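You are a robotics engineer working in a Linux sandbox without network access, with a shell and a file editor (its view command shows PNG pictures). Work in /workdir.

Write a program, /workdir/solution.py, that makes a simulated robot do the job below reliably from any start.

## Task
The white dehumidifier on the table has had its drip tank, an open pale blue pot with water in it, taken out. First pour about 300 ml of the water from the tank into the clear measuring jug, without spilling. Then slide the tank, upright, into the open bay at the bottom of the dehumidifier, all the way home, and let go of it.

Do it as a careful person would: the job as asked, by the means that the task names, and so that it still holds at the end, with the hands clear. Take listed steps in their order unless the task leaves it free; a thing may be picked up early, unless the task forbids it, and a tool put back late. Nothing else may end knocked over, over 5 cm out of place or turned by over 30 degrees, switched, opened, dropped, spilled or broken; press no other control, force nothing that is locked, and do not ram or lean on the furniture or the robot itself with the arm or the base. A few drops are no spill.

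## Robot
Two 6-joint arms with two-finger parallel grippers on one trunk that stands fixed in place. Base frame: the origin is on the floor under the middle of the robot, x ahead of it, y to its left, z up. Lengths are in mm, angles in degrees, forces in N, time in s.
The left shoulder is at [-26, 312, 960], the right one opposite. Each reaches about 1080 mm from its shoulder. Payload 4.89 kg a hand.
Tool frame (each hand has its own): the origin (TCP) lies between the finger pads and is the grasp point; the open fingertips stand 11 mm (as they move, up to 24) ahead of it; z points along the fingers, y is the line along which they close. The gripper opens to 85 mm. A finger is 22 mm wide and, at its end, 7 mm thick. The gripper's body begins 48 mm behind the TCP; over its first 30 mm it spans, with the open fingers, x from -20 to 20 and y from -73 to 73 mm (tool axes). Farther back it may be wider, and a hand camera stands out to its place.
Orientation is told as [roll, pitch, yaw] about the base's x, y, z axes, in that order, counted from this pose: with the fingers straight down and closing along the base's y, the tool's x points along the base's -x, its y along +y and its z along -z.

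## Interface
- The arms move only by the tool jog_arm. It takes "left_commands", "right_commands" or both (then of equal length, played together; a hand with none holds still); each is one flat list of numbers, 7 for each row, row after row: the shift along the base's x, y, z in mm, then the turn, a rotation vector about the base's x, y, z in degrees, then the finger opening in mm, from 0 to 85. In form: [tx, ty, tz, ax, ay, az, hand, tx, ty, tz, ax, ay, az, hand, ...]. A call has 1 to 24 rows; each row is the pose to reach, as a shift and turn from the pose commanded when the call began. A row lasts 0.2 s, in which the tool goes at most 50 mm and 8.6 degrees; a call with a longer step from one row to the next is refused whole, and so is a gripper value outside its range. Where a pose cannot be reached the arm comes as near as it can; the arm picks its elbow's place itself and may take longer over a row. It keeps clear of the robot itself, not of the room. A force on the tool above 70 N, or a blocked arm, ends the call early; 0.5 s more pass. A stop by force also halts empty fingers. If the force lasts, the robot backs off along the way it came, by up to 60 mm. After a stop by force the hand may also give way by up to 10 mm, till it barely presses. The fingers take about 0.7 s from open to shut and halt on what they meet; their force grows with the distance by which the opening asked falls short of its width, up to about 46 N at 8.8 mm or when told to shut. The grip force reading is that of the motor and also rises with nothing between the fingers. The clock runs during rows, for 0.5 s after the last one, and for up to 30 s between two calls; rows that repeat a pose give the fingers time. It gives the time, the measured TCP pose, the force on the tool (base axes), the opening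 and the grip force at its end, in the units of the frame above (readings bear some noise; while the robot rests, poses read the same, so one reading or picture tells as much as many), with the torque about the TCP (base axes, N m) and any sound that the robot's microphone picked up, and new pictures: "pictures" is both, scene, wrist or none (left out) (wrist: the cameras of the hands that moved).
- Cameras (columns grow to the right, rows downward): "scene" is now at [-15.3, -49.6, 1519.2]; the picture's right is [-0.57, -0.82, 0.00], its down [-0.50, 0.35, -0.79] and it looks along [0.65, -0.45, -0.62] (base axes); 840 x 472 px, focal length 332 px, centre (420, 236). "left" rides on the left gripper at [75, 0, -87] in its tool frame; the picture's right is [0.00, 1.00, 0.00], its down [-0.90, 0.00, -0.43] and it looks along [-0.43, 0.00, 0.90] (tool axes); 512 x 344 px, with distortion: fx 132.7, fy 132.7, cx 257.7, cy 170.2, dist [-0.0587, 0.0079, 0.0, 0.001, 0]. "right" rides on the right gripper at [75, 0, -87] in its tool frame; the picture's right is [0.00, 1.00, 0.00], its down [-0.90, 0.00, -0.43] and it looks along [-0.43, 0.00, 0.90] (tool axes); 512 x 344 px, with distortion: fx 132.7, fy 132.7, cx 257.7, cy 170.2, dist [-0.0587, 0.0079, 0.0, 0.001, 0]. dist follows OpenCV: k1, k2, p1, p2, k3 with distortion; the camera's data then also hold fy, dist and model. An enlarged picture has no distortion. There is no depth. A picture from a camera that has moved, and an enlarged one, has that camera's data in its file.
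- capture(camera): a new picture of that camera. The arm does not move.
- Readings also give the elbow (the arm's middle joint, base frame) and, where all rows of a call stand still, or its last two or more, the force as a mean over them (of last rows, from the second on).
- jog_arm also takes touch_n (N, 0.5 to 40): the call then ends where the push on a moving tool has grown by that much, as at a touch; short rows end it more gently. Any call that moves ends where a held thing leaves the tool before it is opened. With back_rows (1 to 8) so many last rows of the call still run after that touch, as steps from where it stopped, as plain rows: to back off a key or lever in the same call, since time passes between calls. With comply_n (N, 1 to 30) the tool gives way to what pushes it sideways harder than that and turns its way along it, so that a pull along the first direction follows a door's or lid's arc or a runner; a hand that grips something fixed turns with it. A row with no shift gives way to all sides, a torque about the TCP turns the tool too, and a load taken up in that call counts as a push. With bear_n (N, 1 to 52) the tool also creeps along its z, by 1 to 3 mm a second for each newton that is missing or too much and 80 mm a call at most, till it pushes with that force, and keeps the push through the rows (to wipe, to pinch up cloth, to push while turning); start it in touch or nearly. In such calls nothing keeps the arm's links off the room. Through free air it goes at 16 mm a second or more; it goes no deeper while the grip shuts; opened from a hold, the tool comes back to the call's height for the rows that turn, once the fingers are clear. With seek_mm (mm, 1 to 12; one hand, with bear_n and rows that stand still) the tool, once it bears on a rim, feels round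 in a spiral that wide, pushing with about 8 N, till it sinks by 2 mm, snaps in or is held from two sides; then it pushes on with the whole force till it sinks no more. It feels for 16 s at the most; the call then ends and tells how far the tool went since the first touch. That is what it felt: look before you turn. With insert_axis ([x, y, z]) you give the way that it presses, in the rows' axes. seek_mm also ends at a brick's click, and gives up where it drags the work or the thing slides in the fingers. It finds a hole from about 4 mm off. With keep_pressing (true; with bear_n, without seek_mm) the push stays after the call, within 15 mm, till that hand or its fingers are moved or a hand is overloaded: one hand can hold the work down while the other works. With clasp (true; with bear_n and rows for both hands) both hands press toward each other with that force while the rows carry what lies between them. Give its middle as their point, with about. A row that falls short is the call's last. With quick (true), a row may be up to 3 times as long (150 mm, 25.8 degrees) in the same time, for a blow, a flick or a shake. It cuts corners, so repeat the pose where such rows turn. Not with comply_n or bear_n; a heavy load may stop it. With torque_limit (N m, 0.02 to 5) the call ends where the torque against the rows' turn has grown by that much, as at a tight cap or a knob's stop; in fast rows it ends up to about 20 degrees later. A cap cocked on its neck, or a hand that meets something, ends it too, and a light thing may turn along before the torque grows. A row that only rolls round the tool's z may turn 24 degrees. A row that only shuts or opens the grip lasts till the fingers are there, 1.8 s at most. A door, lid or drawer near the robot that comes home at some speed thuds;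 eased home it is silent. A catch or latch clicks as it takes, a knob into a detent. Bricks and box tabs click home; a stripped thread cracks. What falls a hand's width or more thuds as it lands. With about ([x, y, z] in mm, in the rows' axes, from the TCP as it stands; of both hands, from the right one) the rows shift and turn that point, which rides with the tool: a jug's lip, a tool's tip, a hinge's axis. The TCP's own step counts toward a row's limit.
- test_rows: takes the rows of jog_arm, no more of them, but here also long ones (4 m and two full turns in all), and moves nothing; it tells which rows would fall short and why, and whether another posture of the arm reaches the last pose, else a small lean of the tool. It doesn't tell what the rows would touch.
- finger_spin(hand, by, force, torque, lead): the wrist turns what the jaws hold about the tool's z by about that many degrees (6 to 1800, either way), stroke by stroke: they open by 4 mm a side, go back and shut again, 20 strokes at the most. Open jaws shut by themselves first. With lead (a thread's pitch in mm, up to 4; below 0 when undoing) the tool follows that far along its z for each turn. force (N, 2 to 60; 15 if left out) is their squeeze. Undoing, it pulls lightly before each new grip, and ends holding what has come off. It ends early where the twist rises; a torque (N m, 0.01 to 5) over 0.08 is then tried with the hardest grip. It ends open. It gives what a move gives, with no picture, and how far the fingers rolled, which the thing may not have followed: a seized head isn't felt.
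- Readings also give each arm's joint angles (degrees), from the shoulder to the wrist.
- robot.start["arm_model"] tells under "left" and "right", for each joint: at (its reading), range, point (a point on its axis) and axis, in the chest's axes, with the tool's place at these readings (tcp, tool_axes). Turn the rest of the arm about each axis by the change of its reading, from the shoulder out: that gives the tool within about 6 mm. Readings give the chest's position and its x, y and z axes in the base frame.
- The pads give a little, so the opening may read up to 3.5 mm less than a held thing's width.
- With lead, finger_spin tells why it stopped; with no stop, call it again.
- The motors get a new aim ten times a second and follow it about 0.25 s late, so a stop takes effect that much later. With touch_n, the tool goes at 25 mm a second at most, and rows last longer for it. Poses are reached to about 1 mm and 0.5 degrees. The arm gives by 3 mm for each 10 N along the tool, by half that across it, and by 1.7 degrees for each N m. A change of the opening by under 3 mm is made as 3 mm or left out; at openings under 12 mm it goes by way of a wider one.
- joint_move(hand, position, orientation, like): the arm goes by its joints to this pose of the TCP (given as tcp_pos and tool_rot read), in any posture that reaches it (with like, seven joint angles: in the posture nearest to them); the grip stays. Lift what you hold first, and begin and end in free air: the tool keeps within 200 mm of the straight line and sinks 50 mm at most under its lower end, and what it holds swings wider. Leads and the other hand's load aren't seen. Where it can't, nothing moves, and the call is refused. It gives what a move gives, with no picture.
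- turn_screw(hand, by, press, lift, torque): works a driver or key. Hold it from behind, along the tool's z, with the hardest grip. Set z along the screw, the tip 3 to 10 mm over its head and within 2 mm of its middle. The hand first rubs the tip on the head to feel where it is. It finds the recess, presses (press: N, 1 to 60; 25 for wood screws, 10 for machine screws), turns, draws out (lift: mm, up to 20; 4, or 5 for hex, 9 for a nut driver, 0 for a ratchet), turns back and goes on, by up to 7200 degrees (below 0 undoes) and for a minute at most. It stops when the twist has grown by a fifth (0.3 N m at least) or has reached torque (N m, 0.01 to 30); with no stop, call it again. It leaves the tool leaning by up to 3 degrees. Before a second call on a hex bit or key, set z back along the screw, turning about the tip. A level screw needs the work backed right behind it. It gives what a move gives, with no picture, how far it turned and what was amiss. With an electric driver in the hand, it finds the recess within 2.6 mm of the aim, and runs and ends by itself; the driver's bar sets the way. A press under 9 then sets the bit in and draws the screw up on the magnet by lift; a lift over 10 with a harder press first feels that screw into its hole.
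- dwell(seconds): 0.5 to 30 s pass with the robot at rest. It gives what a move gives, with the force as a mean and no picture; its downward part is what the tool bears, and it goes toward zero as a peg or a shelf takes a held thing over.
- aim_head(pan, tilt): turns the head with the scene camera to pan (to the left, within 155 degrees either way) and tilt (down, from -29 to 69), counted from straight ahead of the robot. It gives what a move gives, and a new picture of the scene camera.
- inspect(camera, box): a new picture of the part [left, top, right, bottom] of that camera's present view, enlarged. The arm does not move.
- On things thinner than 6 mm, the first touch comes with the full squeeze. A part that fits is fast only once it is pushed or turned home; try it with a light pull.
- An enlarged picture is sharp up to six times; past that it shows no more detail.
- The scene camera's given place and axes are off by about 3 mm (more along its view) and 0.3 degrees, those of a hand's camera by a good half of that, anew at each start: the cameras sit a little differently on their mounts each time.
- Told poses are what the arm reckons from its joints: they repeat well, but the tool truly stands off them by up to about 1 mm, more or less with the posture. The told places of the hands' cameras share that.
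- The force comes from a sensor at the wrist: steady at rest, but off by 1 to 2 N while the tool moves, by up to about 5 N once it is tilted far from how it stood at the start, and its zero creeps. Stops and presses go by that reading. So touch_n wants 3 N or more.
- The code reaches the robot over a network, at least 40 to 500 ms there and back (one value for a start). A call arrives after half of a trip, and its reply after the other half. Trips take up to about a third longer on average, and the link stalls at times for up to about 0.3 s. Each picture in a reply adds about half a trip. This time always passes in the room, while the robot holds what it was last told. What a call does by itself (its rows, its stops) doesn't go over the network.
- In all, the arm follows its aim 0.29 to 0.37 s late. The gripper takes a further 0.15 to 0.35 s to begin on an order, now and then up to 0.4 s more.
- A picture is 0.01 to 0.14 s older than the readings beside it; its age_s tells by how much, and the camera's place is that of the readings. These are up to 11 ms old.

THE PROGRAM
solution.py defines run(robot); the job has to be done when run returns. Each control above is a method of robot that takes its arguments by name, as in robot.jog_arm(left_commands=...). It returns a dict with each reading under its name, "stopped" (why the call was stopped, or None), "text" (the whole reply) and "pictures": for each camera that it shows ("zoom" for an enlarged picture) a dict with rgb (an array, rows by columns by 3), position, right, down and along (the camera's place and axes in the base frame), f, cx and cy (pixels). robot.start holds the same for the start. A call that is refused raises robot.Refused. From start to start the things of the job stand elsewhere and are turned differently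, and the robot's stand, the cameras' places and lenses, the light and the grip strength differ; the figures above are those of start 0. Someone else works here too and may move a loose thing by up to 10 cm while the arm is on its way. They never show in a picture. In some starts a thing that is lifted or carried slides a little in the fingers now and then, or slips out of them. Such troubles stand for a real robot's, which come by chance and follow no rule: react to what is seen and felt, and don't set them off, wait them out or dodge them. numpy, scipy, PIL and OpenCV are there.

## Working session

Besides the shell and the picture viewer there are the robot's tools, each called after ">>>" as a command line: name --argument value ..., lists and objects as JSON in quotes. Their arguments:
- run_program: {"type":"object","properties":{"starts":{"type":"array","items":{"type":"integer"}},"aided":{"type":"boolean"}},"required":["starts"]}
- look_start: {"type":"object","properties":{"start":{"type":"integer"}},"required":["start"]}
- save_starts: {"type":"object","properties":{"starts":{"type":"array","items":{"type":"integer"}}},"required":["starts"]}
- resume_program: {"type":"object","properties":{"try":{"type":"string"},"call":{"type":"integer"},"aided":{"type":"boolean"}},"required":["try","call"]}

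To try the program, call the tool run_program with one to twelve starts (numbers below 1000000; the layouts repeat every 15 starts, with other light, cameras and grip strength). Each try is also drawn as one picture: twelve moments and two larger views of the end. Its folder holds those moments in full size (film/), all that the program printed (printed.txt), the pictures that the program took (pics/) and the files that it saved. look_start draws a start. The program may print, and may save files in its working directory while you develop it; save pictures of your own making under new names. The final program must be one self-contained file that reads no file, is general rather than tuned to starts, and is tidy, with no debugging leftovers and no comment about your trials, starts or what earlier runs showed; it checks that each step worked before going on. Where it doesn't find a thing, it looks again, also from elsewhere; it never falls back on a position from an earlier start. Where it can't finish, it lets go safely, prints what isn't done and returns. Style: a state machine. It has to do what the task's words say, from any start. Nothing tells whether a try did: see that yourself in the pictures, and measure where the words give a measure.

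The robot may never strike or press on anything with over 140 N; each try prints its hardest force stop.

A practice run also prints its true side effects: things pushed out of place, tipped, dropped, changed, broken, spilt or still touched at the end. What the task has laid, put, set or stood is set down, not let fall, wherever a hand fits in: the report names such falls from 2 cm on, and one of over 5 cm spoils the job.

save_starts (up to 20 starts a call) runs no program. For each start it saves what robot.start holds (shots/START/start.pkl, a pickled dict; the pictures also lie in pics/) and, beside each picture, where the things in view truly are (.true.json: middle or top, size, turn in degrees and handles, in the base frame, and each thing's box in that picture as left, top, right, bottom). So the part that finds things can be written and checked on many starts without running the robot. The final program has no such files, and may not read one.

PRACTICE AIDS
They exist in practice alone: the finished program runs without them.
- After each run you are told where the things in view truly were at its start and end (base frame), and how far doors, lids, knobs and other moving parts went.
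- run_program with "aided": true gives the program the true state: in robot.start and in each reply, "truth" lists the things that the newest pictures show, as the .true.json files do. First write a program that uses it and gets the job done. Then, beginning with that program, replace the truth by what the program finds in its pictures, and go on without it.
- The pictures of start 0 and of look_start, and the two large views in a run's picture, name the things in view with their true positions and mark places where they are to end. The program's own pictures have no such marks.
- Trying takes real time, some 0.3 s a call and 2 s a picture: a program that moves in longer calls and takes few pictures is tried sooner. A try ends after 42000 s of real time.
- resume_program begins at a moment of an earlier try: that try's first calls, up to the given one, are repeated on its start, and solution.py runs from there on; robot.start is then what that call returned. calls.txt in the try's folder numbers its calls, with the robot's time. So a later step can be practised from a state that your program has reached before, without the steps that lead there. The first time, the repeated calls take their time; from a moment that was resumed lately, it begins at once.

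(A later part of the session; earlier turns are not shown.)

>>> run_program --starts '[1,2,3,4,5,6,7,8,9,11,13,14]' --aided true

```text
start 1: the program ran to its end; ended at 221 s after 104 calls; force stops 0; side effects: none; picture: runs/018_start1/film.png
truly, at the start (base frame, mm): dehumidifier tank middle [760.0, -368.0, 960.0], turned 51.0 degrees; measuring jug middle [404.0, -634.0, 952.0], turned 131.0 degrees; dehumidifier bay top [1071.0, -201.0, 910.0], turned -45.0 degrees
truly, at the end (base frame, mm): dehumidifier tank middle [1082.0, -191.0, 990.0], turned 123.0 degrees; measuring jug middle [404.0, -634.0, 952.0], turned 131.0 degrees
truly, parts that move: dehumidifier fan turns from 0 (shut) to 360 (open) degrees: -0 at the start, -0 to -0 on the way, -0 at the end; dehumidifier dial turns from 0 (shut) to 120 (open) degrees: 0 at the start, 0 to 0 on the way, 0 at the end; laundry scale tare button slides from 0 (shut) to 2 (open) mm: -0 at the start, -0 to -0 on the way, -0 at the end
call 19 t=19.2 surveyed water 0 poured 0 true tilt 0 tank [ 338.  -101.8   80. ] load -0.9
call 25 t=31.6 tank seen water 0 poured 0 true tilt 0 tank [ 338.  -101.8   80. ] load -0.01
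  ~~ call 30 jog_arm t=39.0 in hand [-26.8 -67.5  50.1] tilt 2 0.6 open 7.5
call 34 t=45.8 hold open 7.5 water 391 poured 0 true tilt 1 tank [ 338.  -103.2  152. ] load 4.59
call 37 t=52.0 plan [np.float64(225.0), np.float64(-165.0)] [ 577.7 -155.   231.2] water 391 poured 0 true tilt 1 tank [507.  -84.1 151. ] load 5.0
call 39 t=58.0 hold open 7.5 water 391 poured 0 true tilt 1 tank [ 576.3 -154.9  153. ] load 5.0
call 42 t=65.0 hold open 7.5 water 391 poured 0 true tilt 54 tank [ 647.  -154.9  217. ] load 6.2
call 55 t=97.0 pouring 76.07422544038093 water 391 poured 0 true tilt 75 tank [ 666.1 -154.1  223. ] load 5.2
call 67 t=123.6 poured 76.07422544038093 1.5779645231282018 water 223 poured 167 true tilt 54 tank [ 645.6 -154.9  216. ] load 4.32
call 71 t=138.9 pouring 82.96507973938589 water 223 poured 167 true tilt 82 tank [ 673.2 -154.1  224. ] load 4.2
call 83 t=166.3 poured 82.96507973938589 0.5468928184622541 water 76 poured 314 true tilt 54 tank [ 645.6 -154.9  216. ] load 2.98
call 85 t=171.4 hold open 7.5 water 76 poured 314 true tilt 1 tank [ 577.  -154.1  153. ] load 2.0
call 85 t=171.4 plan entry [ 63.  -0. 197.] 26.999999999999996 [  -0.3   55.9   31.   114.6   95.7 -162.9] water 76 poured 314 true tilt 1 tank [ 577.  -154.1  153. ] load 2.0
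call 88 t=183.7 hold open 7.5 water 76 poured 314 true tilt 1 tank [189.5   1.4 152. ] load 2.9
call 91 t=190.7 hold open 7.5 water 76 poured 314 true tilt 2 tank [ 65.1  -0.  118. ] load 2.2
  .. call 92 jog_arm t=192.9 {} stopped in row 7 (right hand): the force on the tool changed by as much as was asked; the commanded pose now lies on the row's line, as far along as the tool got
call 95 t=197.1 tank seen water 76 poured 314 true tilt 0 tank [ 62.2   1.4 110. ] load -0.5
call 97 t=203.6 before push water 76 poured 314 true tilt 0 tank [ 62.2   1.4 110. ] load 0.7
  !! call 98 jog_arm t=209.6 tank moved [57. 57.  3.] 0.0 tilt 2
  .. call 98 jog_arm t=209.6 {} stopped in row 22 (right hand): the force on the tool changed by as much as was asked; the commanded pose now lies on the row's line, as far along as the tool got
call 98 t=209.6 pushed True [47.3  1.1 82. ] [44.5 -0.  81.3] water 76 poured 314 true tilt 2 tank [-18.4   1.4 113. ] load 0.8
  !! call 99 jog_arm t=211.9 tank moved [-3. -2. -3.] 0.0 tilt 0

start 2: the program ran to its end; ended at 276 s after 119 calls; force stops 0; side effects: none; picture: runs/018_start2/film.png
truly, at the start (base frame, mm): dehumidifier tank middle [895.0, -360.0, 960.0], turned 34.0 degrees; measuring jug middle [535.0, -477.0, 952.0], turned -31.0 degrees; dehumidifier bay top [1071.0, -130.0, 910.0], turned -45.0 degrees
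truly, at the end (base frame, mm): dehumidifier tank middle [1082.0, -120.0, 990.0], turned 123.0 degrees; measuring jug middle [535.0, -477.0, 952.0], turned -31.0 degrees; dehumidifier fan middle [958.0, -145.0, 1270.0], turned to 0.0 degrees (shut 0.0, open 360.0)
truly, parts that move: dehumidifier fan turns from 0 (shut) to 360 (open) degrees: -0 at the start, -0 to -0 on the way, 0 at the end; dehumidifier dial turns from 0 (shut) to 120 (open) degrees: 0 at the start, 0 to 0 on the way, 0 at the end; laundry scale tare button slides from 0 (shut) to 2 (open) mm: -0 at the start, -0 to -0 on the way, -0 at the end
 150. ] load 6.0
call 39 t=63.1 hold open 7.3 water 419 poured 0 true tilt 1 tank [ 427.1 -172.5  152. ] load 5.8
call 42 t=70.9 hold open 7.3 water 419 poured 0 true tilt 53 tank [ 493.6 -164.   215. ] load 6.3
call 55 t=104.2 pouring 74.84716679747355 water 419 poured 0 true tilt 73 tank [ 511.9 -161.2  221. ] load 6.4
  ~~ call 59 jog_arm t=113.1 in hand [-20.2 -68.6  55.4] tilt 52 54.1 open 6.3
  ~~ call 62 jog_arm t=120.2 in hand [-17.7 -68.4  58. ] tilt 51 53.8 open 5.9
call 67 t=132.1 poured 74.84716679747355 2.790061462459022 water 280 poured 138 true tilt 51 tank [ 495.  -171.1  212. ] load 4.96
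call 71 t=149.4 pouring 82.52166358146648 water 280 poured 138 true tilt 79 tank [ 519.  -168.3  220. ] load 5.0
call 83 t=178.3 poured 82.52166358146648 4.351065375133857 water 146 poured 273 true tilt 52 tank [ 495.  -172.5  212. ] load 4.06
call 86 t=191.6 pouring 83.46453237460253 water 146 poured 273 true tilt 81 tank [ 519.7 -169.   221. ] load 4.5
call 98 t=220.3 poured 83.46453237460253 4.880636762098689 water 126 poured 292 true tilt 52 tank [ 494.3 -171.8  212. ] load 3.85
call 100 t=225.5 hold open 5.9 water 126 poured 292 true tilt 7 tank [ 432.  -180.3  149. ] load 2.4
call 100 t=225.5 plan entry [ 63.  -0. 197.] 29.999999999999996 [   4.1   60.3   22.5  110.3   96.3 -161.7] water 126 poured 292 true tilt 7 tank [ 432.  -180.3  149. ] load 2.4
call 103 t=238.3 hold open 5.9 water 126 poured 292 true tilt 7 tank [183.8   8.5 149. ] load 2.0
call 106 t=245.7 hold open 5.9 water 126 poured 292 true tilt 6 tank [ 59.4   8.5 117. ] load -0.4
  .. call 107 jog_arm t=247.3 {} stopped in row 3 (right hand): the force on the tool changed by as much as was asked; the commanded pose now lies on the row's line, as far along as the tool got
  ~~ call 108 jog_arm t=248.7 in hand [-18.9 -66.1  63.4] tilt 0 0.6 open 39.5
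call 110 t=251.7 tank seen water 126 poured 292 true tilt 0 tank [ 59.4  14.1 110. ] load -0.1
call 112 t=258.7 before push water 126 poured 292 true tilt 0 tank [ 59.4  14.1 110. ] load 0.7
  !! call 113 jog_arm t=264.7 tank moved [46. 64.  3.] -1.0 tilt 3
  .. call 113 jog_arm t=264.7 {} stopped in row 21 (right hand): the force on the tool changed by as much as was asked; the commanded pose now lies on the row's line, as far along as the tool got
call 113 t=264.7 pushed True [48.3 -0.5 82.3] [43.9 -1.4 82.1] water 126 poured 292 true tilt 3 tank [-18.4   1.4 113. ] load 0.8
  !! call 114 jog_arm t=267.1 tank moved [-3. -2. -3.] 0.0 tilt 0

start 3: the program ran to its end; ended at 245 s after 105 calls; force stops 0; side effects: none; picture: runs/018_start3/film.png
truly, at the start (base frame, mm): dehumidifier tank middle [889.0, -589.0, 960.0], turned -92.0 degrees; measuring jug middle [593.0, -456.0, 952.0], turned -141.0 degrees; dehumidifier bay top [1071.0, -272.0, 910.0], turned -45.0 degrees
truly, at the end (base frame, mm): dehumidifier tank middle [1082.0, -262.0, 990.0], turned -137.0 degrees; measuring jug middle [593.0, -456.0, 952.0], turned -141.0 degrees; dehumidifier fan middle [958.0, -286.0, 1270.0], turned to 0.0 degrees (shut 0.0, open 360.0)
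truly, parts that move: dehumidifier fan turns from 0 (shut) to 360 (open) degrees: -0 at the start, -0 to -0 on the way, 0 at the end; dehumidifier dial turns from 0 (shut) to 120 (open) degrees: 0 at the start, 0 to 0 on the way, 0 at the end; stain spray trigger turns from 0 (shut) to 20 (open) degrees: -0 at the start, -0 to -0 on the way, -0 at the end; laundry scale tare button slides from 0 (shut) to 2 (open) mm: -0 at the start, -0 to -0 on the way, -0 at the end
old open 7.1 water 406 poured 0 true tilt 1 tank [357.1  96.9 152. ] load 2.82
call 37 t=61.6 plan [np.float64(127.5), np.float64(-165.0)] [483.9  -7.6 231.2] water 406 poured 0 true tilt 1 tank [598.9  38.9 151. ] load 3.5
call 39 t=66.3 hold open 7.1 water 406 poured 0 true tilt 1 tank [487.9  -7.1 153. ] load 2.7
  ~~ call 42 capture t=73.8 in hand [-29.  -70.1  48.4] tilt 53 54.2 open 7.1
call 42 t=73.8 hold open 7.1 water 406 poured 0 true tilt 53 tank [477.3 -75.7 216. ] load 2.3
call 55 t=106.9 pouring 75.39638369032686 water 406 poured 0 true tilt 74 tank [474.5 -94.  223. ] load 1.6
call 67 t=135.0 poured 75.39638369032686 4.203516854388184 water 301 poured 105 true tilt 52 tank [477.3 -75.7 216. ] load 0.98
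call 71 t=154.2 pouring 84.73591732872066 water 301 poured 105 true tilt 82 tank [ 473.1 -105.4  223. ] load -1.7
call 83 t=183.2 poured 84.73591732872066 3.5822064973917804 water 96 poured 310 true tilt 52 tank [476.6 -76.4 216. ] load -0.37
call 85 t=188.4 hold open 7.1 water 96 poured 310 true tilt 3 tank [486.5  -7.1 154. ] load 0.5
call 85 t=188.4 plan entry [ 63.  -0. 197.] 24.000000000000004 [  -4.7   53.5   35.5  116.8   95.  -164.2] water 96 poured 310 true tilt 3 tank [486.5  -7.1 154. ] load 0.5
  ~~ call 86 jog_arm t=196.0 in hand [-26.4 -70.1  48.7] tilt 3 0.3 open 7.1
  ~~ call 88 jog_arm t=206.0 in hand [-26.5 -67.4  49.2] tilt 2 0.2 open 7.1
call 89 t=206.0 hold open 7.1 water 96 poured 310 true tilt 2 tank [189.5  -0.  153. ] load 0.2
call 92 t=213.5 hold open 7.1 water 96 poured 310 true tilt 2 tank [ 64.3   0.7 120. ] load 1.5
  .. call 93 jog_arm t=215.9 {} stopped in row 7 (right hand): the force on the tool changed by as much as was asked; the commanded pose now lies on the row's line, as far along as the tool got
  ~~ call 94 jog_arm t=217.5 in hand [-26.  -70.3  50.8] tilt 0 0.2 open 40.5
call 96 t=220.5 tank seen water 96 poured 310 true tilt 0 tank [ 61.5   0.7 110. ] load -2.1
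call 98 t=227.4 before push water 96 poured 310 true tilt 0 tank [ 61.5   0.7 110. ] load -4.2
  !! call 99 jog_arm t=233.4 tank moved [57. 57.  3.] 5.0 tilt 3
  .. call 99 jog_arm t=233.4 {} stopped in row 21 (right hand): the force on the tool changed by as much as was asked; the commanded pose now lies on the row's line, as far along as the tool got
call 99 t=233.4 pushed True [47.   5.7 83. ] [43.   5.4 82.8] water 96 poured 310 true tilt 3 tank [-19.1   0.7 113. ] load -3.5
  !! call 100 jog_arm t=235.8 tank moved [-3. -3. -3.] 0.0 tilt 0

start 4: the program ran to its end; ended at 218 s after 94 calls; force stops 0; side effects: none; picture: runs/018_start4/film.png
truly, at the start (base frame, mm): dehumidifier tank middle [801.0, -499.0, 960.0], turned 172.0 degrees; measuring jug middle [260.0, -650.0, 952.0], turned -116.0 degrees; dehumidifier bay top [930.0, -272.0, 910.0], turned -45.0 degrees
truly, at the end (base frame, mm): dehumidifier tank middle [885.0, -321.0, 990.0], turned -109.0 degrees; measuring jug middle [260.0, -650.0, 952.0], turned -116.0 degrees; dehumidifier bay top [930.0, -272.0, 910.0], turned -45.0 degrees; dehumidifier dial middle [926.0, -403.0, 1245.0], turned to 0.0 degrees (shut 0.0, open 120.0); dehumidifier fan middle [817.0, -286.0, 1270.0], turned to 0.0 degrees (shut 0.0, open 360.0); dehumidifier middle [955.0, -247.0, 1130.0], turned -45.0 degrees; laundry scale tare button middle [975.0, -671.0, 899.0], slid to -0.0 (shut 0.0, open 2.0); lint roller middle [637.0, -693.0, 906.0], turned -45.0 degrees; laundry scale middle [1075.0, -693.0, 889.0], turned -135.0 degrees
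truly, parts that move: dehumidifier fan turns from 0 (shut) to 360 (open) degrees: -0 at the start, -0 to -0 on the way, 0 at the end; dehumidifier dial turns from 0 (shut) to 120 (open) degrees: 0 at the start, 0 to 0 on the way, 0 at the end; laundry scale tare button slides from 0 (shut) to 2 (open) mm: -0 at the start, -0 to -0 on the way, -0 at the end
call 19 t=23.0 surveyed water 0 poured 0 true tilt 0 tank [251.7  69.3  80. ] load 0.8
call 25 t=39.0 tank seen water 0 poured 0 true tilt 0 tank [251.7  69.3  80. ] load 0.04
  ~~ call 30 jog_arm t=46.9 in hand [-28.9 -67.   50.4] tilt 2 0.6 open 7.2
call 34 t=54.3 hold open 7.2 water 476 poured 0 true tilt 1 tank [251.   67.2 151. ] load 6.12
call 37 t=61.9 plan [np.float64(217.5), np.float64(-165.0)] [ 532.  -183.7  231.2] water 476 poured 0 true tilt 1 tank [486.5 -72.1 149. ] load 5.4
call 39 t=68.2 hold open 7.2 water 476 poured 0 true tilt 1 tank [ 528.9 -183.8  152. ] load 4.5
call 42 t=75.5 hold open 7.2 water 476 poured 0 true tilt 51 tank [ 595.4 -192.3  216. ] load 5.7
call 55 t=108.8 pouring 72.48122602675635 water 476 poured 0 true tilt 71 tank [ 613.1 -194.5  222. ] load 5.0
call 67 t=137.1 poured 72.48122602675635 4.958527273993596 water 398 poured 78 true tilt 51 tank [ 595.4 -192.3  215. ] load 4.94
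  ~~ call 69 jog_arm t=145.7 in hand [-27.  -67.9  52.4] tilt 69 70.4 open 7.2
call 71 t=156.8 pouring 81.71578286062189 water 398 poured 78 true tilt 81 tank [ 621.5 -195.9  224. ] load 3.3
call 83 t=185.8 poured 81.71578286062189 4.878376871299281 water 174 poured 302 true tilt 51 tank [ 596.1 -193.   216. ] load 2.23
call 85 t=190.8 hold open 7.2 water 174 poured 302 true tilt 1 tank [ 528.2 -184.6  151. ] load 2.2
call 85 t=190.8 plan entry [ 63.  -0. 197.] 21.000000000000004 [  -5.1   30.1   76.   133.6   96.2 -161.8] water 174 poured 302 true tilt 1 tank [ 528.2 -184.6  151. ] load 2.2
call 88 t=204.4 hold open 7.2 water 174 poured 302 true tilt 1 tank [188.1  -0.  151. ] load 4.1
call 91 t=211.9 hold open 7.2 water 174 poured 302 true tilt 2 tank [ 64.3   0.7 119. ] load 5.0
  .. call 92 jog_arm t=213.5 {} stopped in row 4 (right hand): the force on the tool changed by as much as was asked; the commanded pose now lies on the row's line, as far along as the tool got
  ~~ call 93 jog_arm t=215.2 in hand [-27.6 -70.9  47.9] tilt 0 0.6 open 39.2
enter_bay: the right arm fell short of its aim

start 5: the program ran to its end; ended at 234 s after 105 calls; force stops 0; side effects: none; picture: runs/018_start5/film.png
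truly, at the start (base frame, mm): dehumidifier tank middle [866.0, -244.0, 960.0], turned 13.0 degrees; measuring jug middle [522.0, -440.0, 952.0], turned 126.0 degrees; dehumidifier bay top [1071.0, -130.0, 910.0], turned -45.0 degrees
truly, at the end (base frame, mm): dehumidifier tank middle [1083.0, -120.0, 990.0], turned -64.0 degrees; measuring jug middle [522.0, -440.0, 952.0], turned 126.0 degrees; dehumidifier fan middle [958.0, -145.0, 1270.0], turned to -0.0 degrees (shut 0.0, open 360.0)
truly, parts that move: dehumidifier fan turns from 0 (shut) to 360 (open) degrees: -0 at the start, -0 to -0 on the way, -0 at the end; dehumidifier dial turns from 0 (shut) to 120 (open) degrees: 0 at the start, 0 to 0 on the way, 0 at the end; laundry scale tare button slides from 0 (shut) to 2 (open) mm: -0 at the start, -0 to -0 on the way, -0 at the end
true tilt 0 tank [225.6 -64.3  80. ] load 0.76
  !! call 29 jog_arm t=38.8 tank moved [ 2. -3.  1.] 1.0 tilt 0
  ~~ call 30 jog_arm t=40.8 in hand [-28.4 -66.9  50. ] tilt 2 0.5 open 5.5
call 34 t=48.8 hold open 5.5 water 473 poured 0 true tilt 1 tank [226.3 -62.2 150. ] load 6.89
call 38 t=61.6 plan [np.float64(232.5), np.float64(-165.0)] [ 409.9 -184.8  231.2] water 473 poured 0 true tilt 1 tank [365.6 -19.1 151. ] load 4.7
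call 40 t=67.1 hold open 5.5 water 473 poured 0 true tilt 1 tank [ 406.6 -183.1  152. ] load 5.6
call 43 t=74.3 hold open 5.5 water 473 poured 0 true tilt 50 tank [ 475.2 -176.8  216. ] load 8.2
call 56 t=106.4 pouring 72.61510864827864 water 473 poured 0 true tilt 71 tank [ 492.9 -174.7  222. ] load 6.7
call 68 t=134.2 poured 72.61510864827864 2.7988471004638455 water 338 poured 135 true tilt 51 tank [ 474.5 -176.1  217. ] load 5.24
call 72 t=150.7 pouring 79.66000081600154 water 338 poured 135 true tilt 78 tank [ 499.9 -173.2  223. ] load 5.2
call 84 t=179.0 poured 79.66000081600154 2.1156622667983527 water 159 poured 313 true tilt 50 tank [ 474.5 -177.5  216. ] load 3.81
call 86 t=184.0 hold open 5.5 water 159 poured 313 true tilt 2 tank [ 408.  -184.6  153. ] load 2.3
call 86 t=184.0 plan entry [ 63.  -0. 197.] 29.999999999999996 [   4.1   60.3   22.5  110.3   96.3 -161.7] water 159 poured 313 true tilt 2 tank [ 408.  -184.6  153. ] load 2.3
call 89 t=196.3 hold open 5.5 water 159 poured 313 true tilt 2 tank [190.2   0.7 152. ] load 2.9
call 92 t=203.6 hold open 5.5 water 159 poured 313 true tilt 2 tank [ 64.3   2.1 120. ] load 3.4
  .. call 93 jog_arm t=204.6 {} stopped in row 1 (right hand): the force on the tool changed by as much as was asked; the commanded pose now lies on the row's line, as far along as the tool got
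  ~~ call 94 jog_arm t=206.5 in hand [-28.7 -67.   59.8] tilt 0 1.0 open 39.6
call 96 t=209.5 tank seen water 159 poured 313 true tilt 0 tank [ 62.9   4.9 110. ] load 0.2
call 98 t=216.2 before push water 159 poured 313 true tilt 0 tank [ 62.9   4.9 110. ] load 1.9
  !! call 99 jog_arm t=222.2 tank moved [56. 60.  3.] 3.0 tilt 2
  .. call 99 jog_arm t=222.2 {} stopped in row 22 (right hand): the force on the tool changed by as much as was asked; the commanded pose now lies on the row's line, as far along as the tool got
call 99 t=222.2 pushed True [48.4  2.1 82.3] [43.9 -0.  82.1] water 159 poured 313 true tilt 2 tank [-19.1   2.1 113. ] load 0.3
  !! call 100 jog_arm t=224.6 tank moved [-3. -2. -3.] -1.0 tilt 0

start 6: the program ran to its end; ended at 43 s after 30 calls; force stops 0; side effects: none; picture: runs/018_start6/film.png
truly, at the start (base frame, mm): dehumidifier tank middle [695.0, -377.0, 960.0], turned 8.0 degrees; measuring jug middle [297.0, -668.0, 952.0], turned 132.0 degrees; dehumidifier bay top [930.0, -272.0, 910.0], turned -45.0 degrees
truly, at the end (base frame, mm): dehumidifier tank middle [686.0, -377.0, 960.0], turned 10.0 degrees; measuring jug middle [297.0, -668.0, 952.0], turned 132.0 degrees; dehumidifier bay top [930.0, -272.0, 910.0], turned -45.0 degrees; dehumidifier fan middle [817.0, -286.0, 1270.0], turned to -0.0 degrees (shut 0.0, open 360.0); lint roller middle [637.0, -693.0, 906.0], turned -45.0 degrees; dehumidifier middle [955.0, -247.0, 1130.0], turned -45.0 degrees
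truly, parts that move: dehumidifier fan turns from 0 (shut) to 360 (open) degrees: -0 at the start, -0 to -0 on the way, -0 at the end; dehumidifier dial turns from 0 (shut) to 120 (open) degrees: 0 at the start, 0 to 0 on the way, 0 at the end
call 19 t=21.6 surveyed water 0 poured 0 true tilt 0 tank [240.4 -91.9  80. ] load -0.4
call 25 t=35.1 tank seen water 0 poured 0 true tilt 0 tank [240.4 -91.9  80. ] load -1.22
  !! call 29 jog_arm t=40.7 tank moved [-3.  2.  0.] 2.0 tilt 0
  ~~ call 30 jog_arm t=42.8 in hand [-63.4 -54.8 112.4] tilt 0 1.0 open 0.0
  .. call 30 jog_arm t=42.8 {} stopped in row 6 (right hand): the held thing left the tool; the commanded pose is now the measured one
pick: the right arm was stopped: stopped in row 6 (right hand): the held thing left the tool; the commanded pose is now the measured one

start 7: the program ran to its end; ended at 274 s after 120 calls; force stops 0; side effects: none; picture: runs/018_start7/film.png
truly, at the start (base frame, mm): dehumidifier tank middle [960.0, -390.0, 960.0], turned 160.0 degrees; measuring jug middle [444.0, -483.0, 952.0], turned 166.0 degrees; dehumidifier bay top [1071.0, -130.0, 910.0], turned -45.0 degrees
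truly, at the end (base frame, mm): dehumidifier tank middle [1081.0, -120.0, 990.0], turned 122.0 degrees; measuring jug middle [444.0, -483.0, 952.0], turned 166.0 degrees
truly, parts that move: dehumidifier fan turns from 0 (shut) to 360 (open) degrees: -0 at the start, -0 to -0 on the way, 0 at the end; dehumidifier dial turns from 0 (shut) to 120 (open) degrees: 0 at the start, 0 to 0 on the way, 0 at the end; laundry scale tare button slides from 0 (shut) to 2 (open) mm: -0 at the start, -0 to -0 on the way, -0 at the end; stain spray trigger turns from 0 (shut) to 20 (open) degrees: -0 at the start, -0 to -0 on the way, -0 at the end
k [263.8 106.8 152. ] load 5.31
call 38 t=60.3 plan [np.float64(217.5), np.float64(-165.0)] [ 488.4 -158.6  231.2] water 471 poured 0 true tilt 1 tank [442.6 -43.8 151. ] load 6.2
call 40 t=64.8 hold open 7.3 water 471 poured 0 true tilt 1 tank [ 486.5 -155.6  152. ] load 6.4
call 43 t=71.8 hold open 7.3 water 471 poured 0 true tilt 51 tank [ 553.  -165.5  217. ] load 5.9
call 56 t=103.7 pouring 72.69543822119202 water 471 poured 0 true tilt 71 tank [ 572.8 -168.3  222. ] load 5.6
call 68 t=130.9 poured 72.69543822119202 4.020675717719584 water 367 poured 103 true tilt 50 tank [ 553.  -166.9  217. ] load 5.06
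call 72 t=149.0 pouring 81.01986657747155 water 367 poured 103 true tilt 78 tank [ 580.5 -170.4  223. ] load 3.4
  ~~ call 75 jog_arm t=157.5 in hand [-26.5 -69.3  48.6] tilt 51 53.5 open 7.3
call 84 t=177.0 poured 81.01986657747155 4.860899171408576 water 187 poured 283 true tilt 50 tank [ 554.4 -166.9  216. ] load 3.44
call 87 t=189.8 pouring 81.12807656347212 water 187 poured 283 true tilt 79 tank [ 581.2 -169.7  223. ] load 3.3
call 99 t=217.8 poured 81.12807656347212 4.553735084048 water 166 poured 305 true tilt 49 tank [ 556.5 -167.6  216. ] load 3.08
call 101 t=222.9 hold open 7.3 water 166 poured 305 true tilt 2 tank [ 487.2 -157.7  154. ] load 3.1
call 101 t=222.9 plan entry [ 63.  -0. 197.] 29.999999999999996 [   4.1   60.3   22.5  110.3   96.3 -161.7] water 166 poured 305 true tilt 2 tank [ 487.2 -157.7  154. ] load 3.1
call 104 t=236.2 hold open 7.3 water 166 poured 305 true tilt 2 tank [188.8   0.7 152. ] load 2.5
call 107 t=243.4 hold open 7.3 water 166 poured 305 true tilt 2 tank [ 63.6  -1.4 119. ] load 2.5
  .. call 108 jog_arm t=245.6 {} stopped in row 8 (right hand): the force on the tool changed by as much as was asked; the commanded pose now lies on the row's line, as far along as the tool got
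call 111 t=250.1 tank seen water 166 poured 305 true tilt 0 tank [ 60.8  -0.  110. ] load 0.4
call 113 t=256.9 before push water 166 poured 305 true tilt 0 tank [ 60.8  -0.  110. ] load 0.2
  !! call 114 jog_arm t=262.9 tank moved [57. 56.  3.] 0.0 tilt 3
  .. call 114 jog_arm t=262.9 {} stopped in row 21 (right hand): the force on the tool changed by as much as was asked; the commanded pose now lies on the row's line, as far along as the tool got
call 114 t=262.9 pushed True [48.4  0.8 82.5] [44.5 -0.  81.3] water 166 poured 305 true tilt 3 tank [-19.1   0.7 113. ] load -0.0
  !! call 115 jog_arm t=265.2 tank moved [-4. -3. -3.] 0.0 tilt 0

start 8: the program ran to its end; ended at 238 s after 107 calls; force stops 0; side effects: none; picture: runs/018_start8/film.png
truly, at the start (base frame, mm): dehumidifier tank middle [813.0, -312.0, 960.0], turned 47.0 degrees; measuring jug middle [475.0, -434.0, 952.0], turned -159.0 degrees; dehumidifier bay top [1036.0, -166.0, 910.0], turned -45.0 degrees
truly, at the end (base frame, mm): dehumidifier tank middle [1046.0, -154.0, 990.0], turned 145.0 degrees; measuring jug middle [475.0, -434.0, 952.0], turned -159.0 degrees; dehumidifier fan middle [923.0, -180.0, 1270.0], turned to -0.0 degrees (shut 0.0, open 360.0)
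truly, parts that move: dehumidifier fan turns from 0 (shut) to 360 (open) degrees: -0 at the start, -0 to -0 on the way, -0 at the end; dehumidifier dial turns from 0 (shut) to 120 (open) degrees: 0 at the start, 0 to 0 on the way, 0 at the end; laundry scale tare button slides from 0 (shut) to 2 (open) mm: -0 at the start, -0 to -0 on the way, -0 at the end
hand [-31.4 -67.1  49.2] tilt 1 0.2 open 6.7
call 34 t=45.7 hold open 6.7 water 490 poured 0 true tilt 1 tank [258.1 -58.7 151. ] load 5.25
call 37 t=52.0 plan [np.float64(172.5), np.float64(-165.0)] [454.3 -43.6 231.2] water 490 poured 0 true tilt 1 tank [328.8 -64.3 150. ] load 5.3
call 40 t=60.6 hold open 6.7 water 490 poured 0 true tilt 1 tank [455.4 -39.6 152. ] load 5.9
  ~~ call 41 jog_arm t=64.1 in hand [-26.8 -68.6  48.5] tilt 23 25.4 open 6.4
  ~~ call 42 jog_arm t=67.7 in hand [-21.8 -71.8  45.9] tilt 46 51.7 open 6.7
call 43 t=67.7 hold open 6.7 water 490 poured 0 true tilt 46 tank [ 495.7 -103.9  217. ] load 8.4
call 56 t=99.4 pouring 71.92145516122923 water 490 poured 0 true tilt 66 tank [ 507.7 -117.4  219. ] load 8.9
call 68 t=126.6 poured 71.92145516122923 8.366631648498746 water 496 poured -5 true tilt 45 tank [ 497.1 -103.9  217. ] load 7.69
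call 73 t=150.8 pouring 84.48035026924475 water 496 poured -5 true tilt 78 tank [ 515.5 -126.6  221. ] load 7.2
call 85 t=179.2 poured 84.48035026924475 8.583248541130317 water 195 poured 295 true tilt 45 tank [ 497.8 -103.2  217. ] load 5.19
call 87 t=184.1 hold open 6.7 water 195 poured 295 true tilt 6 tank [454.  -48.1 159. ] load 3.0
call 87 t=184.1 plan entry [ 63.  -0. 197.] 29.999999999999996 [   1.7   49.7   42.6  120.    95.2 -163.8] water 195 poured 295 true tilt 6 tank [454.  -48.1 159. ] load 3.0
call 91 t=200.1 hold open 6.7 water 195 poured 295 true tilt 6 tank [183.8  -0.  158. ] load 3.5
call 94 t=207.2 hold open 6.7 water 195 poured 295 true tilt 6 tank [ 58.7  -0.7 124. ] load 3.8
  .. call 95 jog_arm t=209.6 {} stopped in row 8 (right hand): the force on the tool changed by as much as was asked; the commanded pose now lies on the row's line, as far along as the tool got
  ~~ call 96 jog_arm t=211.1 in hand [-21.8 -76.4  50.5] tilt 1 0.2 open 40.0
call 98 t=214.0 tank seen water 195 poured 295 true tilt 0 tank [ 53.   -0.7 110. ] load 1.1
call 100 t=220.9 before push water 195 poured 295 true tilt 0 tank [ 53.   -0.7 110. ] load 2.2
  !! call 101 jog_arm t=226.4 tank moved [51. 51.  3.] 2.0 tilt 2
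  .. call 101 jog_arm t=226.4 {} stopped in row 20 (right hand): the force on the tool changed by as much as was asked; the commanded pose now lies on the row's line, as far along as the tool got
call 101 t=226.4 pushed True [48.6  0.1 82.8] [43.9 -0.  82.1] water 195 poured 295 true tilt 2 tank [-19.1  -0.7 113. ] load 2.8
  !! call 102 jog_arm t=228.7 tank moved [-3. -2. -3.] 0.0 tilt 0

start 9: the program ran to its end; ended at 278 s after 121 calls; force stops 0; side effects: none; picture: runs/018_start9/film.png
truly, at the start (base frame, mm): dehumidifier tank middle [278.0, 1098.0, 960.0], turned -15.0 degrees; measuring jug middle [200.0, 742.0, 952.0], turned 145.0 degrees
truly, at the end (base frame, mm): dehumidifier tank middle [-23.0, 1222.0, 990.0], turned 77.0 degrees; measuring jug middle [200.0, 742.0, 952.0], turned 145.0 degrees; dehumidifier bay top [-11.0, 1213.0, 910.0], turned 45.0 degrees; dehumidifier fan middle [4.0, 1100.0, 1270.0], turned to 0.0 degrees (shut 0.0, open 360.0)
truly, parts that move: dehumidifier fan turns from 0 (shut) to 360 (open) degrees: -0 at the start, -0 to -0 on the way, 0 at the end; dehumidifier dial turns from 0 (shut) to 120 (open) degrees: 0 at the start, 0 to 0 on the way, 0 at the end; laundry scale tare button slides from 0 (shut) to 2 (open) mm: -0 at the start, -0 to -0 on the way, -0 at the end; stain spray trigger turns from 0 (shut) to 20 (open) degrees: -0 at the start, -0 to -0 on the way, -0 at the end
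ured 0 true tilt 1 tank [350.7 -36.8 152. ] load 6.5
  ~~ call 40 jog_arm t=65.0 in hand [-26.9 -69.9  49. ] tilt 23 26.7 open 6.8
call 42 t=68.3 hold open 6.8 water 458 poured 0 true tilt 49 tank [400.9 -88.4 216. ] load 3.2
  ~~ call 49 jog_arm t=80.3 in hand [-25.6 -71.9  48.3] tilt 48 52.8 open 6.8
call 55 t=99.9 pouring 73.21289710578579 water 458 poured 0 true tilt 68 tank [ 413.7 -102.5  219. ] load 2.8
  ~~ call 58 jog_arm t=107.5 in hand [-23.4 -72.2  47.1] tilt 48 53.8 open 7.2
call 67 t=127.0 poured 73.21289710578579 6.601396060466328 water 420 poured 37 true tilt 47 tank [400.9 -91.2 216. ] load 3.14
call 72 t=149.3 pouring 84.31379503249198 water 420 poured 37 true tilt 78 tank [ 421.4 -111.7  220. ] load 0.1
call 84 t=177.3 poured 84.31379503249198 7.617456050077351 water 178 poured 280 true tilt 47 tank [400.2 -91.9 216. ] load 1.12
call 87 t=192.7 pouring 84.57330727084803 water 178 poured 280 true tilt 79 tank [ 420.  -111.7  221. ] load -0.6
call 99 t=220.7 poured 84.57330727084803 6.183150206284552 water 135 poured 323 true tilt 47 tank [400.9 -92.6 215. ] load -0.13
call 101 t=225.8 hold open 7.2 water 135 poured 323 true tilt 6 tank [352.1 -42.4 158. ] load 3.0
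call 101 t=225.8 plan entry [ 63.  -0. 197.] 29.999999999999996 [-100.2   20.2   90.5  137.4   80.9  156.2] water 135 poured 323 true tilt 6 tank [352.1 -42.4 158. ] load 3.0
call 105 t=241.6 hold open 7.2 water 135 poured 323 true tilt 5 tank [183.8  -0.  155. ] load 0.3
call 108 t=248.7 hold open 7.2 water 135 poured 323 true tilt 6 tank [ 59.4  -0.  123. ] load 1.3
  .. call 109 jog_arm t=250.9 {} stopped in row 7 (left hand): the force on the tool changed by as much as was asked; the commanded pose now lies on the row's line, as far along as the tool got
  ~~ call 110 jog_arm t=252.4 in hand [-24.8 -75.7  50.7] tilt 0 0.3 open 40.5
call 112 t=255.3 tank seen water 135 poured 323 true tilt 0 tank [ 57.3  -2.1 110. ] load -1.2
call 114 t=261.4 before push water 135 poured 323 true tilt 0 tank [ 57.3  -2.1 110. ] load -1.7
  !! call 115 jog_arm t=267.1 tank moved [-53.  54.   3.] -3.0 tilt 2
  .. call 115 jog_arm t=267.1 {} stopped in row 21 (left hand): the force on the tool changed by as much as was asked; the commanded pose now lies on the row's line, as far along as the tool got
call 115 t=267.1 pushed True [46.5 16.8 82.7] [41.8 16.2 82.1] water 135 poured 323 true tilt 2 tank [-18.4  -1.4 113. ] load -1.8
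  !! call 116 jog_arm t=269.4 tank moved [ 2. -3. -3.] -1.0 tilt 0

start 11: the program ran to its end; ended at 290 s after 109 calls; force stops 0; side effects: none; picture: runs/018_start11/film.png
truly, at the start (base frame, mm): dehumidifier tank middle [884.0, 510.0, 960.0], turned 14.0 degrees; measuring jug middle [721.0, 170.0, 952.0], turned 111.0 degrees; dehumidifier bay top [850.0, 865.0, 910.0], turned 0.0 degrees
truly, at the end (base frame, mm): dehumidifier tank middle [849.0, 882.0, 990.0], turned 102.0 degrees; measuring jug middle [721.0, 170.0, 952.0], turned 111.0 degrees; dehumidifier bay top [850.0, 865.0, 910.0], turned 0.0 degrees; lint roller middle [940.0, 360.0, 906.0], turned 0.0 degrees
truly, parts that move: dehumidifier fan turns from 0 (shut) to 360 (open) degrees: -0 at the start, -0 to -0 on the way, 0 at the end; dehumidifier dial turns from 0 (shut) to 120 (open) degrees: 0 at the start, 0 to 0 on the way, 0 at the end; laundry scale tare button slides from 0 (shut) to 2 (open) mm: -0 at the start, -0 to -0 on the way, -0 at the end; stain spray trigger turns from 0 (shut) to 20 (open) degrees: -0 at the start, -0 to -0 on the way, -0 at the end; iron heat dial turns from 0 (shut) to 270 (open) degrees: 0 at the start, 0 to 0 on the way, 0 at the end
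call 19 t=27.8 surveyed water 0 poured 0 true tilt 0 tank [355.  34.  80.] load 0.3
call 25 t=41.5 tank seen water 0 poured 0 true tilt 0 tank [355.  34.  80.] load -0.18
  ~~ call 30 jog_arm t=51.0 in hand [-27.3 -68.   50.6] tilt 2 0.5 open 7.2
call 34 t=58.9 hold open 7.2 water 471 poured 0 true tilt 1 tank [355.  33. 152.] load 5.57
call 37 t=63.8 plan [np.float64(97.5), np.float64(-165.0)] [903.9 -99.  231.2] water 471 poured 0 true tilt 1 tank [461.  13. 151.] load 5.9
call 42 t=87.0 hold open 7.2 water 471 poured 0 true tilt 1 tank [ 905. -100.  152.] load 7.8
call 45 t=96.3 hold open 7.2 water 471 poured 0 true tilt 51 tank [ 839. -108.  216.] load 6.8
call 58 t=132.7 pouring 72.66866169688757 water 471 poured 0 true tilt 71 tank [ 822. -111.  223.] load 5.2
call 70 t=163.8 poured 72.66866169688757 1.3792395911410438 water 301 poured 171 true tilt 51 tank [ 838. -108.  217.] load 4.63
call 73 t=178.3 pouring 78.24806693345558 water 301 poured 171 true tilt 77 tank [ 816. -110.  224.] load 3.9
call 85 t=210.8 poured 78.24806693345558 0.6618001325202272 water 158 poured 314 true tilt 51 tank [ 839. -107.  216.] load 3.17
call 87 t=216.9 hold open 7.2 water 158 poured 314 true tilt 1 tank [905. -99. 153.] load 4.4
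call 87 t=216.9 plan entry [ 69.  -0. 197.] 12.0 [-31.6  38.   63.2 128.6  83.5 161.3] water 158 poured 314 true tilt 1 tank [905. -99. 153.] load 4.4
call 93 t=244.7 hold open 7.2 water 158 poured 314 true tilt 1 tank [195.  -0. 151.] load 4.9
call 96 t=253.8 hold open 7.2 water 158 poured 314 true tilt 1 tank [ 70.  -0. 118.] load 4.1
  .. call 97 jog_arm t=256.8 {} stopped in row 8 (left hand): the force on the tool changed by as much as was asked; the commanded pose now lies on the row's line, as far along as the tool got
call 100 t=261.9 tank seen water 158 poured 314 true tilt 0 tank [ 70.  -0. 110.] load 1.9
call 102 t=269.1 before push water 158 poured 314 true tilt 0 tank [ 70.  -0. 110.] load 2.1
  !! call 103 jog_arm t=275.4 tank moved [ 0. 90.  3.] 0.0 tilt 2
call 103 t=275.4 pushed False [45.8 11.5 81.6] [43.6 10.9 81.3] water 158 poured 314 true tilt 2 tank [-20.   0. 113.] load 1.5
  !! call 104 jog_arm t=278.1 tank moved [-1. -3. -3.] 1.0 tilt 0

start 13: the program ran to its end; ended at 244 s after 106 calls; force stops 0; side effects: none; picture: runs/018_start13/film.png
truly, at the start (base frame, mm): dehumidifier tank middle [383.0, -963.0, 960.0], turned 14.0 degrees; measuring jug middle [225.0, -704.0, 952.0], turned -77.0 degrees; dehumidifier bay top [615.0, -850.0, 910.0], turned -90.0 degrees; dehumidifier fan middle [525.0, -780.0, 1270.0], turned to -0.0 degrees (shut 0.0, open 360.0)
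truly, at the end (base frame, mm): measuring jug middle [225.0, -704.0, 952.0], turned -77.0 degrees; driver charger middle [-229.0, 3380.0, 936.0], turned 0.0 degrees; dehumidifier fan middle [525.0, -780.0, 1270.0], turned to 0.0 degrees (shut 0.0, open 360.0)
truly, parts that move: dehumidifier fan turns from 0 (shut) to 360 (open) degrees: -0 at the start, -0 to -0 on the way, 0 at the end; dehumidifier dial turns from 0 (shut) to 120 (open) degrees: 0 at the start, 0 to 0 on the way, 0 at the end; laundry scale tare button slides from 0 (shut) to 2 (open) mm: -0 at the start, -0 to -0 on the way, -0 at the end; stain spray trigger turns from 0 (shut) to 20 (open) degrees: -0 at the start, -0 to -0 on the way, -0 at the end
 t=41.6 tank moved [-4. -1.  0.] 2.0 tilt 0
  ~~ call 30 jog_arm t=43.5 in hand [-30.2 -67.3  49.6] tilt 1 0.4 open 6.8
call 34 t=50.5 hold open 6.8 water 510 poured 0 true tilt 1 tank [236. 114. 151.] load 7.2
call 37 t=59.5 plan [np.float64(45.0), np.float64(-165.0)] [534.5 -14.2 231.2] water 510 poured 0 true tilt 0 tank [589.  46. 151.] load 6.1
call 39 t=66.6 hold open 6.8 water 510 poured 0 true tilt 1 tank [540. -15. 152.] load 7.1
  ~~ call 41 jog_arm t=73.5 in hand [-22.6 -71.   46.3] tilt 46 51.0 open 6.5
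call 42 t=73.5 hold open 6.5 water 510 poured 0 true tilt 46 tank [483. -64. 217.] load 6.0
call 55 t=105.0 pouring 71.16922482299658 water 510 poured 0 true tilt 66 tank [470. -75. 220.] load 6.1
call 67 t=132.3 poured 71.16922482299658 6.901774611877599 water 488 poured 22 true tilt 45 tank [482. -64. 216.] load 5.87
  ~~ call 71 jog_arm t=149.7 in hand [-20.3 -72.4  46.5] tilt 72 77.6 open 6.5
call 72 t=154.4 pouring 82.08891828256087 water 488 poured 22 true tilt 76 tank [462. -83. 221.] load 3.5
call 84 t=182.7 poured 82.08891828256087 5.411090415265832 water 179 poured 331 true tilt 45 tank [482. -64. 217.] load 2.96
call 86 t=187.6 hold open 6.5 water 179 poured 331 true tilt 6 tank [531. -15. 159.] load 3.7
call 86 t=187.6 plan entry [ 69.  -0. 197.] 9.0 [ -55.9    6.   108.5  141.2   99.1 -156.3] water 179 poured 331 true tilt 6 tank [531. -15. 159.] load 3.7
call 90 t=206.3 hold open 6.5 water 179 poured 331 true tilt 6 tank [191.   2. 158.] load 2.8
call 93 t=213.4 hold open 6.5 water 179 poured 331 true tilt 6 tank [ 67.   3. 124.] load 2.7
  .. call 94 jog_arm t=215.9 {} stopped in row 8 (right hand): the force on the tool changed by as much as was asked; the commanded pose now lies on the row's line, as far along as the tool got
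  ~~ call 95 jog_arm t=217.4 in hand [-21.4 -74.9  50.8] tilt 1 0.2 open 40.0
call 97 t=220.3 tank seen water 179 poured 331 true tilt 0 tank [ 61.   3. 110.] load -0.0
call 99 t=226.5 before push water 179 poured 331 true tilt 0 tank [ 61.   3. 110.] load 0.9
  !! call 100 jog_arm t=232.4 tank moved [79.  3.  3.] 6.0 tilt 2
  .. call 100 jog_arm t=232.4 {} stopped in row 21 (right hand): the force on the tool changed by as much as was asked; the commanded pose now lies on the row's line, as far along as the tool got
call 100 t=232.4 pushed True [47.9 11.5 82.4] [43.  10.8 82.1] water 179 poured 331 true tilt 2 tank [-18.   0. 113.] load 1.7
  !! call 101 jog_arm t=234.7 tank moved [-3.  1. -3.] 0.0 tilt 0

start 14: the program ran to its end; ended at 235 s after 104 calls; force stops 0; side effects: none; picture: runs/018_start14/film.png
truly, at the start (base frame, mm): dehumidifier tank middle [825.0, -457.0, 960.0], turned -90.0 degrees; measuring jug middle [388.0, -512.0, 952.0], turned -141.0 degrees; dehumidifier bay top [930.0, -272.0, 910.0], turned -45.0 degrees; driver charger middle [-2660.0, 2120.0, 936.0], turned 45.0 degrees
truly, at the end (base frame, mm): measuring jug middle [388.0, -512.0, 952.0], turned -141.0 degrees; driver charger middle [-2660.0, 2120.0, 936.0], turned 45.0 degrees
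truly, parts that move: dehumidifier fan turns from 0 (shut) to 360 (open) degrees: -0 at the start, -0 to -0 on the way, -0 at the end; dehumidifier dial turns from 0 (shut) to 120 (open) degrees: 0 at the start, 0 to 0 on the way, 0 at the end; laundry scale tare button slides from 0 (shut) to 2 (open) mm: -0 at the start, -0 to -0 on the way, -0 at the end
 t=41.3 tank moved [-3.  1.  0.] 1.0 tilt 0
  ~~ call 30 jog_arm t=43.3 in hand [-28.  -66.9  50.4] tilt 2 0.6 open 7.2
call 34 t=50.4 hold open 7.2 water 422 poured 0 true tilt 1 tank [205.8  54.4 151. ] load 4.42
call 37 t=57.8 plan [np.float64(225.0), np.float64(-165.0)] [ 341.7 -212.4  231.2] water 422 poured 0 true tilt 1 tank [ 269.4 -142.1  150. ] load 4.0
call 39 t=64.3 hold open 7.2 water 422 poured 0 true tilt 2 tank [ 340.1 -210.   153. ] load 4.4
call 42 t=72.0 hold open 7.2 water 422 poured 0 true tilt 52 tank [ 408.7 -212.1  216. ] load 8.7
call 55 t=104.9 pouring 74.71708538585743 water 422 poured 0 true tilt 73 tank [ 427.8 -211.4  223. ] load 8.4
call 67 t=132.8 poured 74.71708538585743 2.557984084135825 water 278 poured 144 true tilt 52 tank [ 408.7 -212.1  215. ] load 6.03
call 71 t=149.2 pouring 82.10579781987917 water 278 poured 144 true tilt 80 tank [ 435.6 -212.1  224. ] load 6.6
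call 83 t=178.2 poured 82.10579781987917 2.0156492128489276 water 113 poured 309 true tilt 52 tank [ 409.4 -211.4  216. ] load 4.99
call 85 t=183.4 hold open 7.2 water 113 poured 309 true tilt 1 tank [ 340.1 -211.4  152. ] load 1.5
call 85 t=183.4 plan entry [ 63.  -0. 197.] 21.000000000000004 [  -5.1   30.1   76.   133.6   96.2 -161.8] water 113 poured 309 true tilt 1 tank [ 340.1 -211.4  152. ] load 1.5
call 88 t=196.3 hold open 7.2 water 113 poured 309 true tilt 2 tank [189.5   1.4 151. ] load 3.2
call 91 t=203.7 hold open 7.2 water 113 poured 309 true tilt 2 tank [ 65.1   1.4 118. ] load 5.0
  .. call 92 jog_arm t=205.8 {} stopped in row 6 (right hand): the force on the tool changed by as much as was asked; the commanded pose now lies on the row's line, as far along as the tool got
  ~~ call 93 jog_arm t=207.2 in hand [-26.7 -69.9  49. ] tilt 0 0.6 open 40.1
  !! call 94 jog_arm t=210.2 tank moved [-6.  2.  0.] -1.0 tilt 0
call 95 t=210.2 tank seen water 113 poured 309 true tilt 0 tank [ 62.2  -0.3 110. ] load 0.4
call 97 t=217.0 before push water 113 poured 309 true tilt 0 tank [ 62.2  -0.3 110. ] load 2.7
  !! call 98 jog_arm t=223.1 tank moved [59. 56.  3.] -1.0 tilt 3
  .. call 98 jog_arm t=223.1 {} stopped in row 21 (right hand): the force on the tool changed by as much as was asked; the commanded pose now lies on the row's line, as far along as the tool got
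call 98 t=223.1 pushed True [47.2 -0.  82.6] [43.9  0.  82.1] water 113 poured 309 true tilt 3 tank [-19.1   0.4 113. ] load 2.9
  !! call 99 jog_arm t=225.4 tank moved [-3. -2. -3.] 0.0 tilt 0
```

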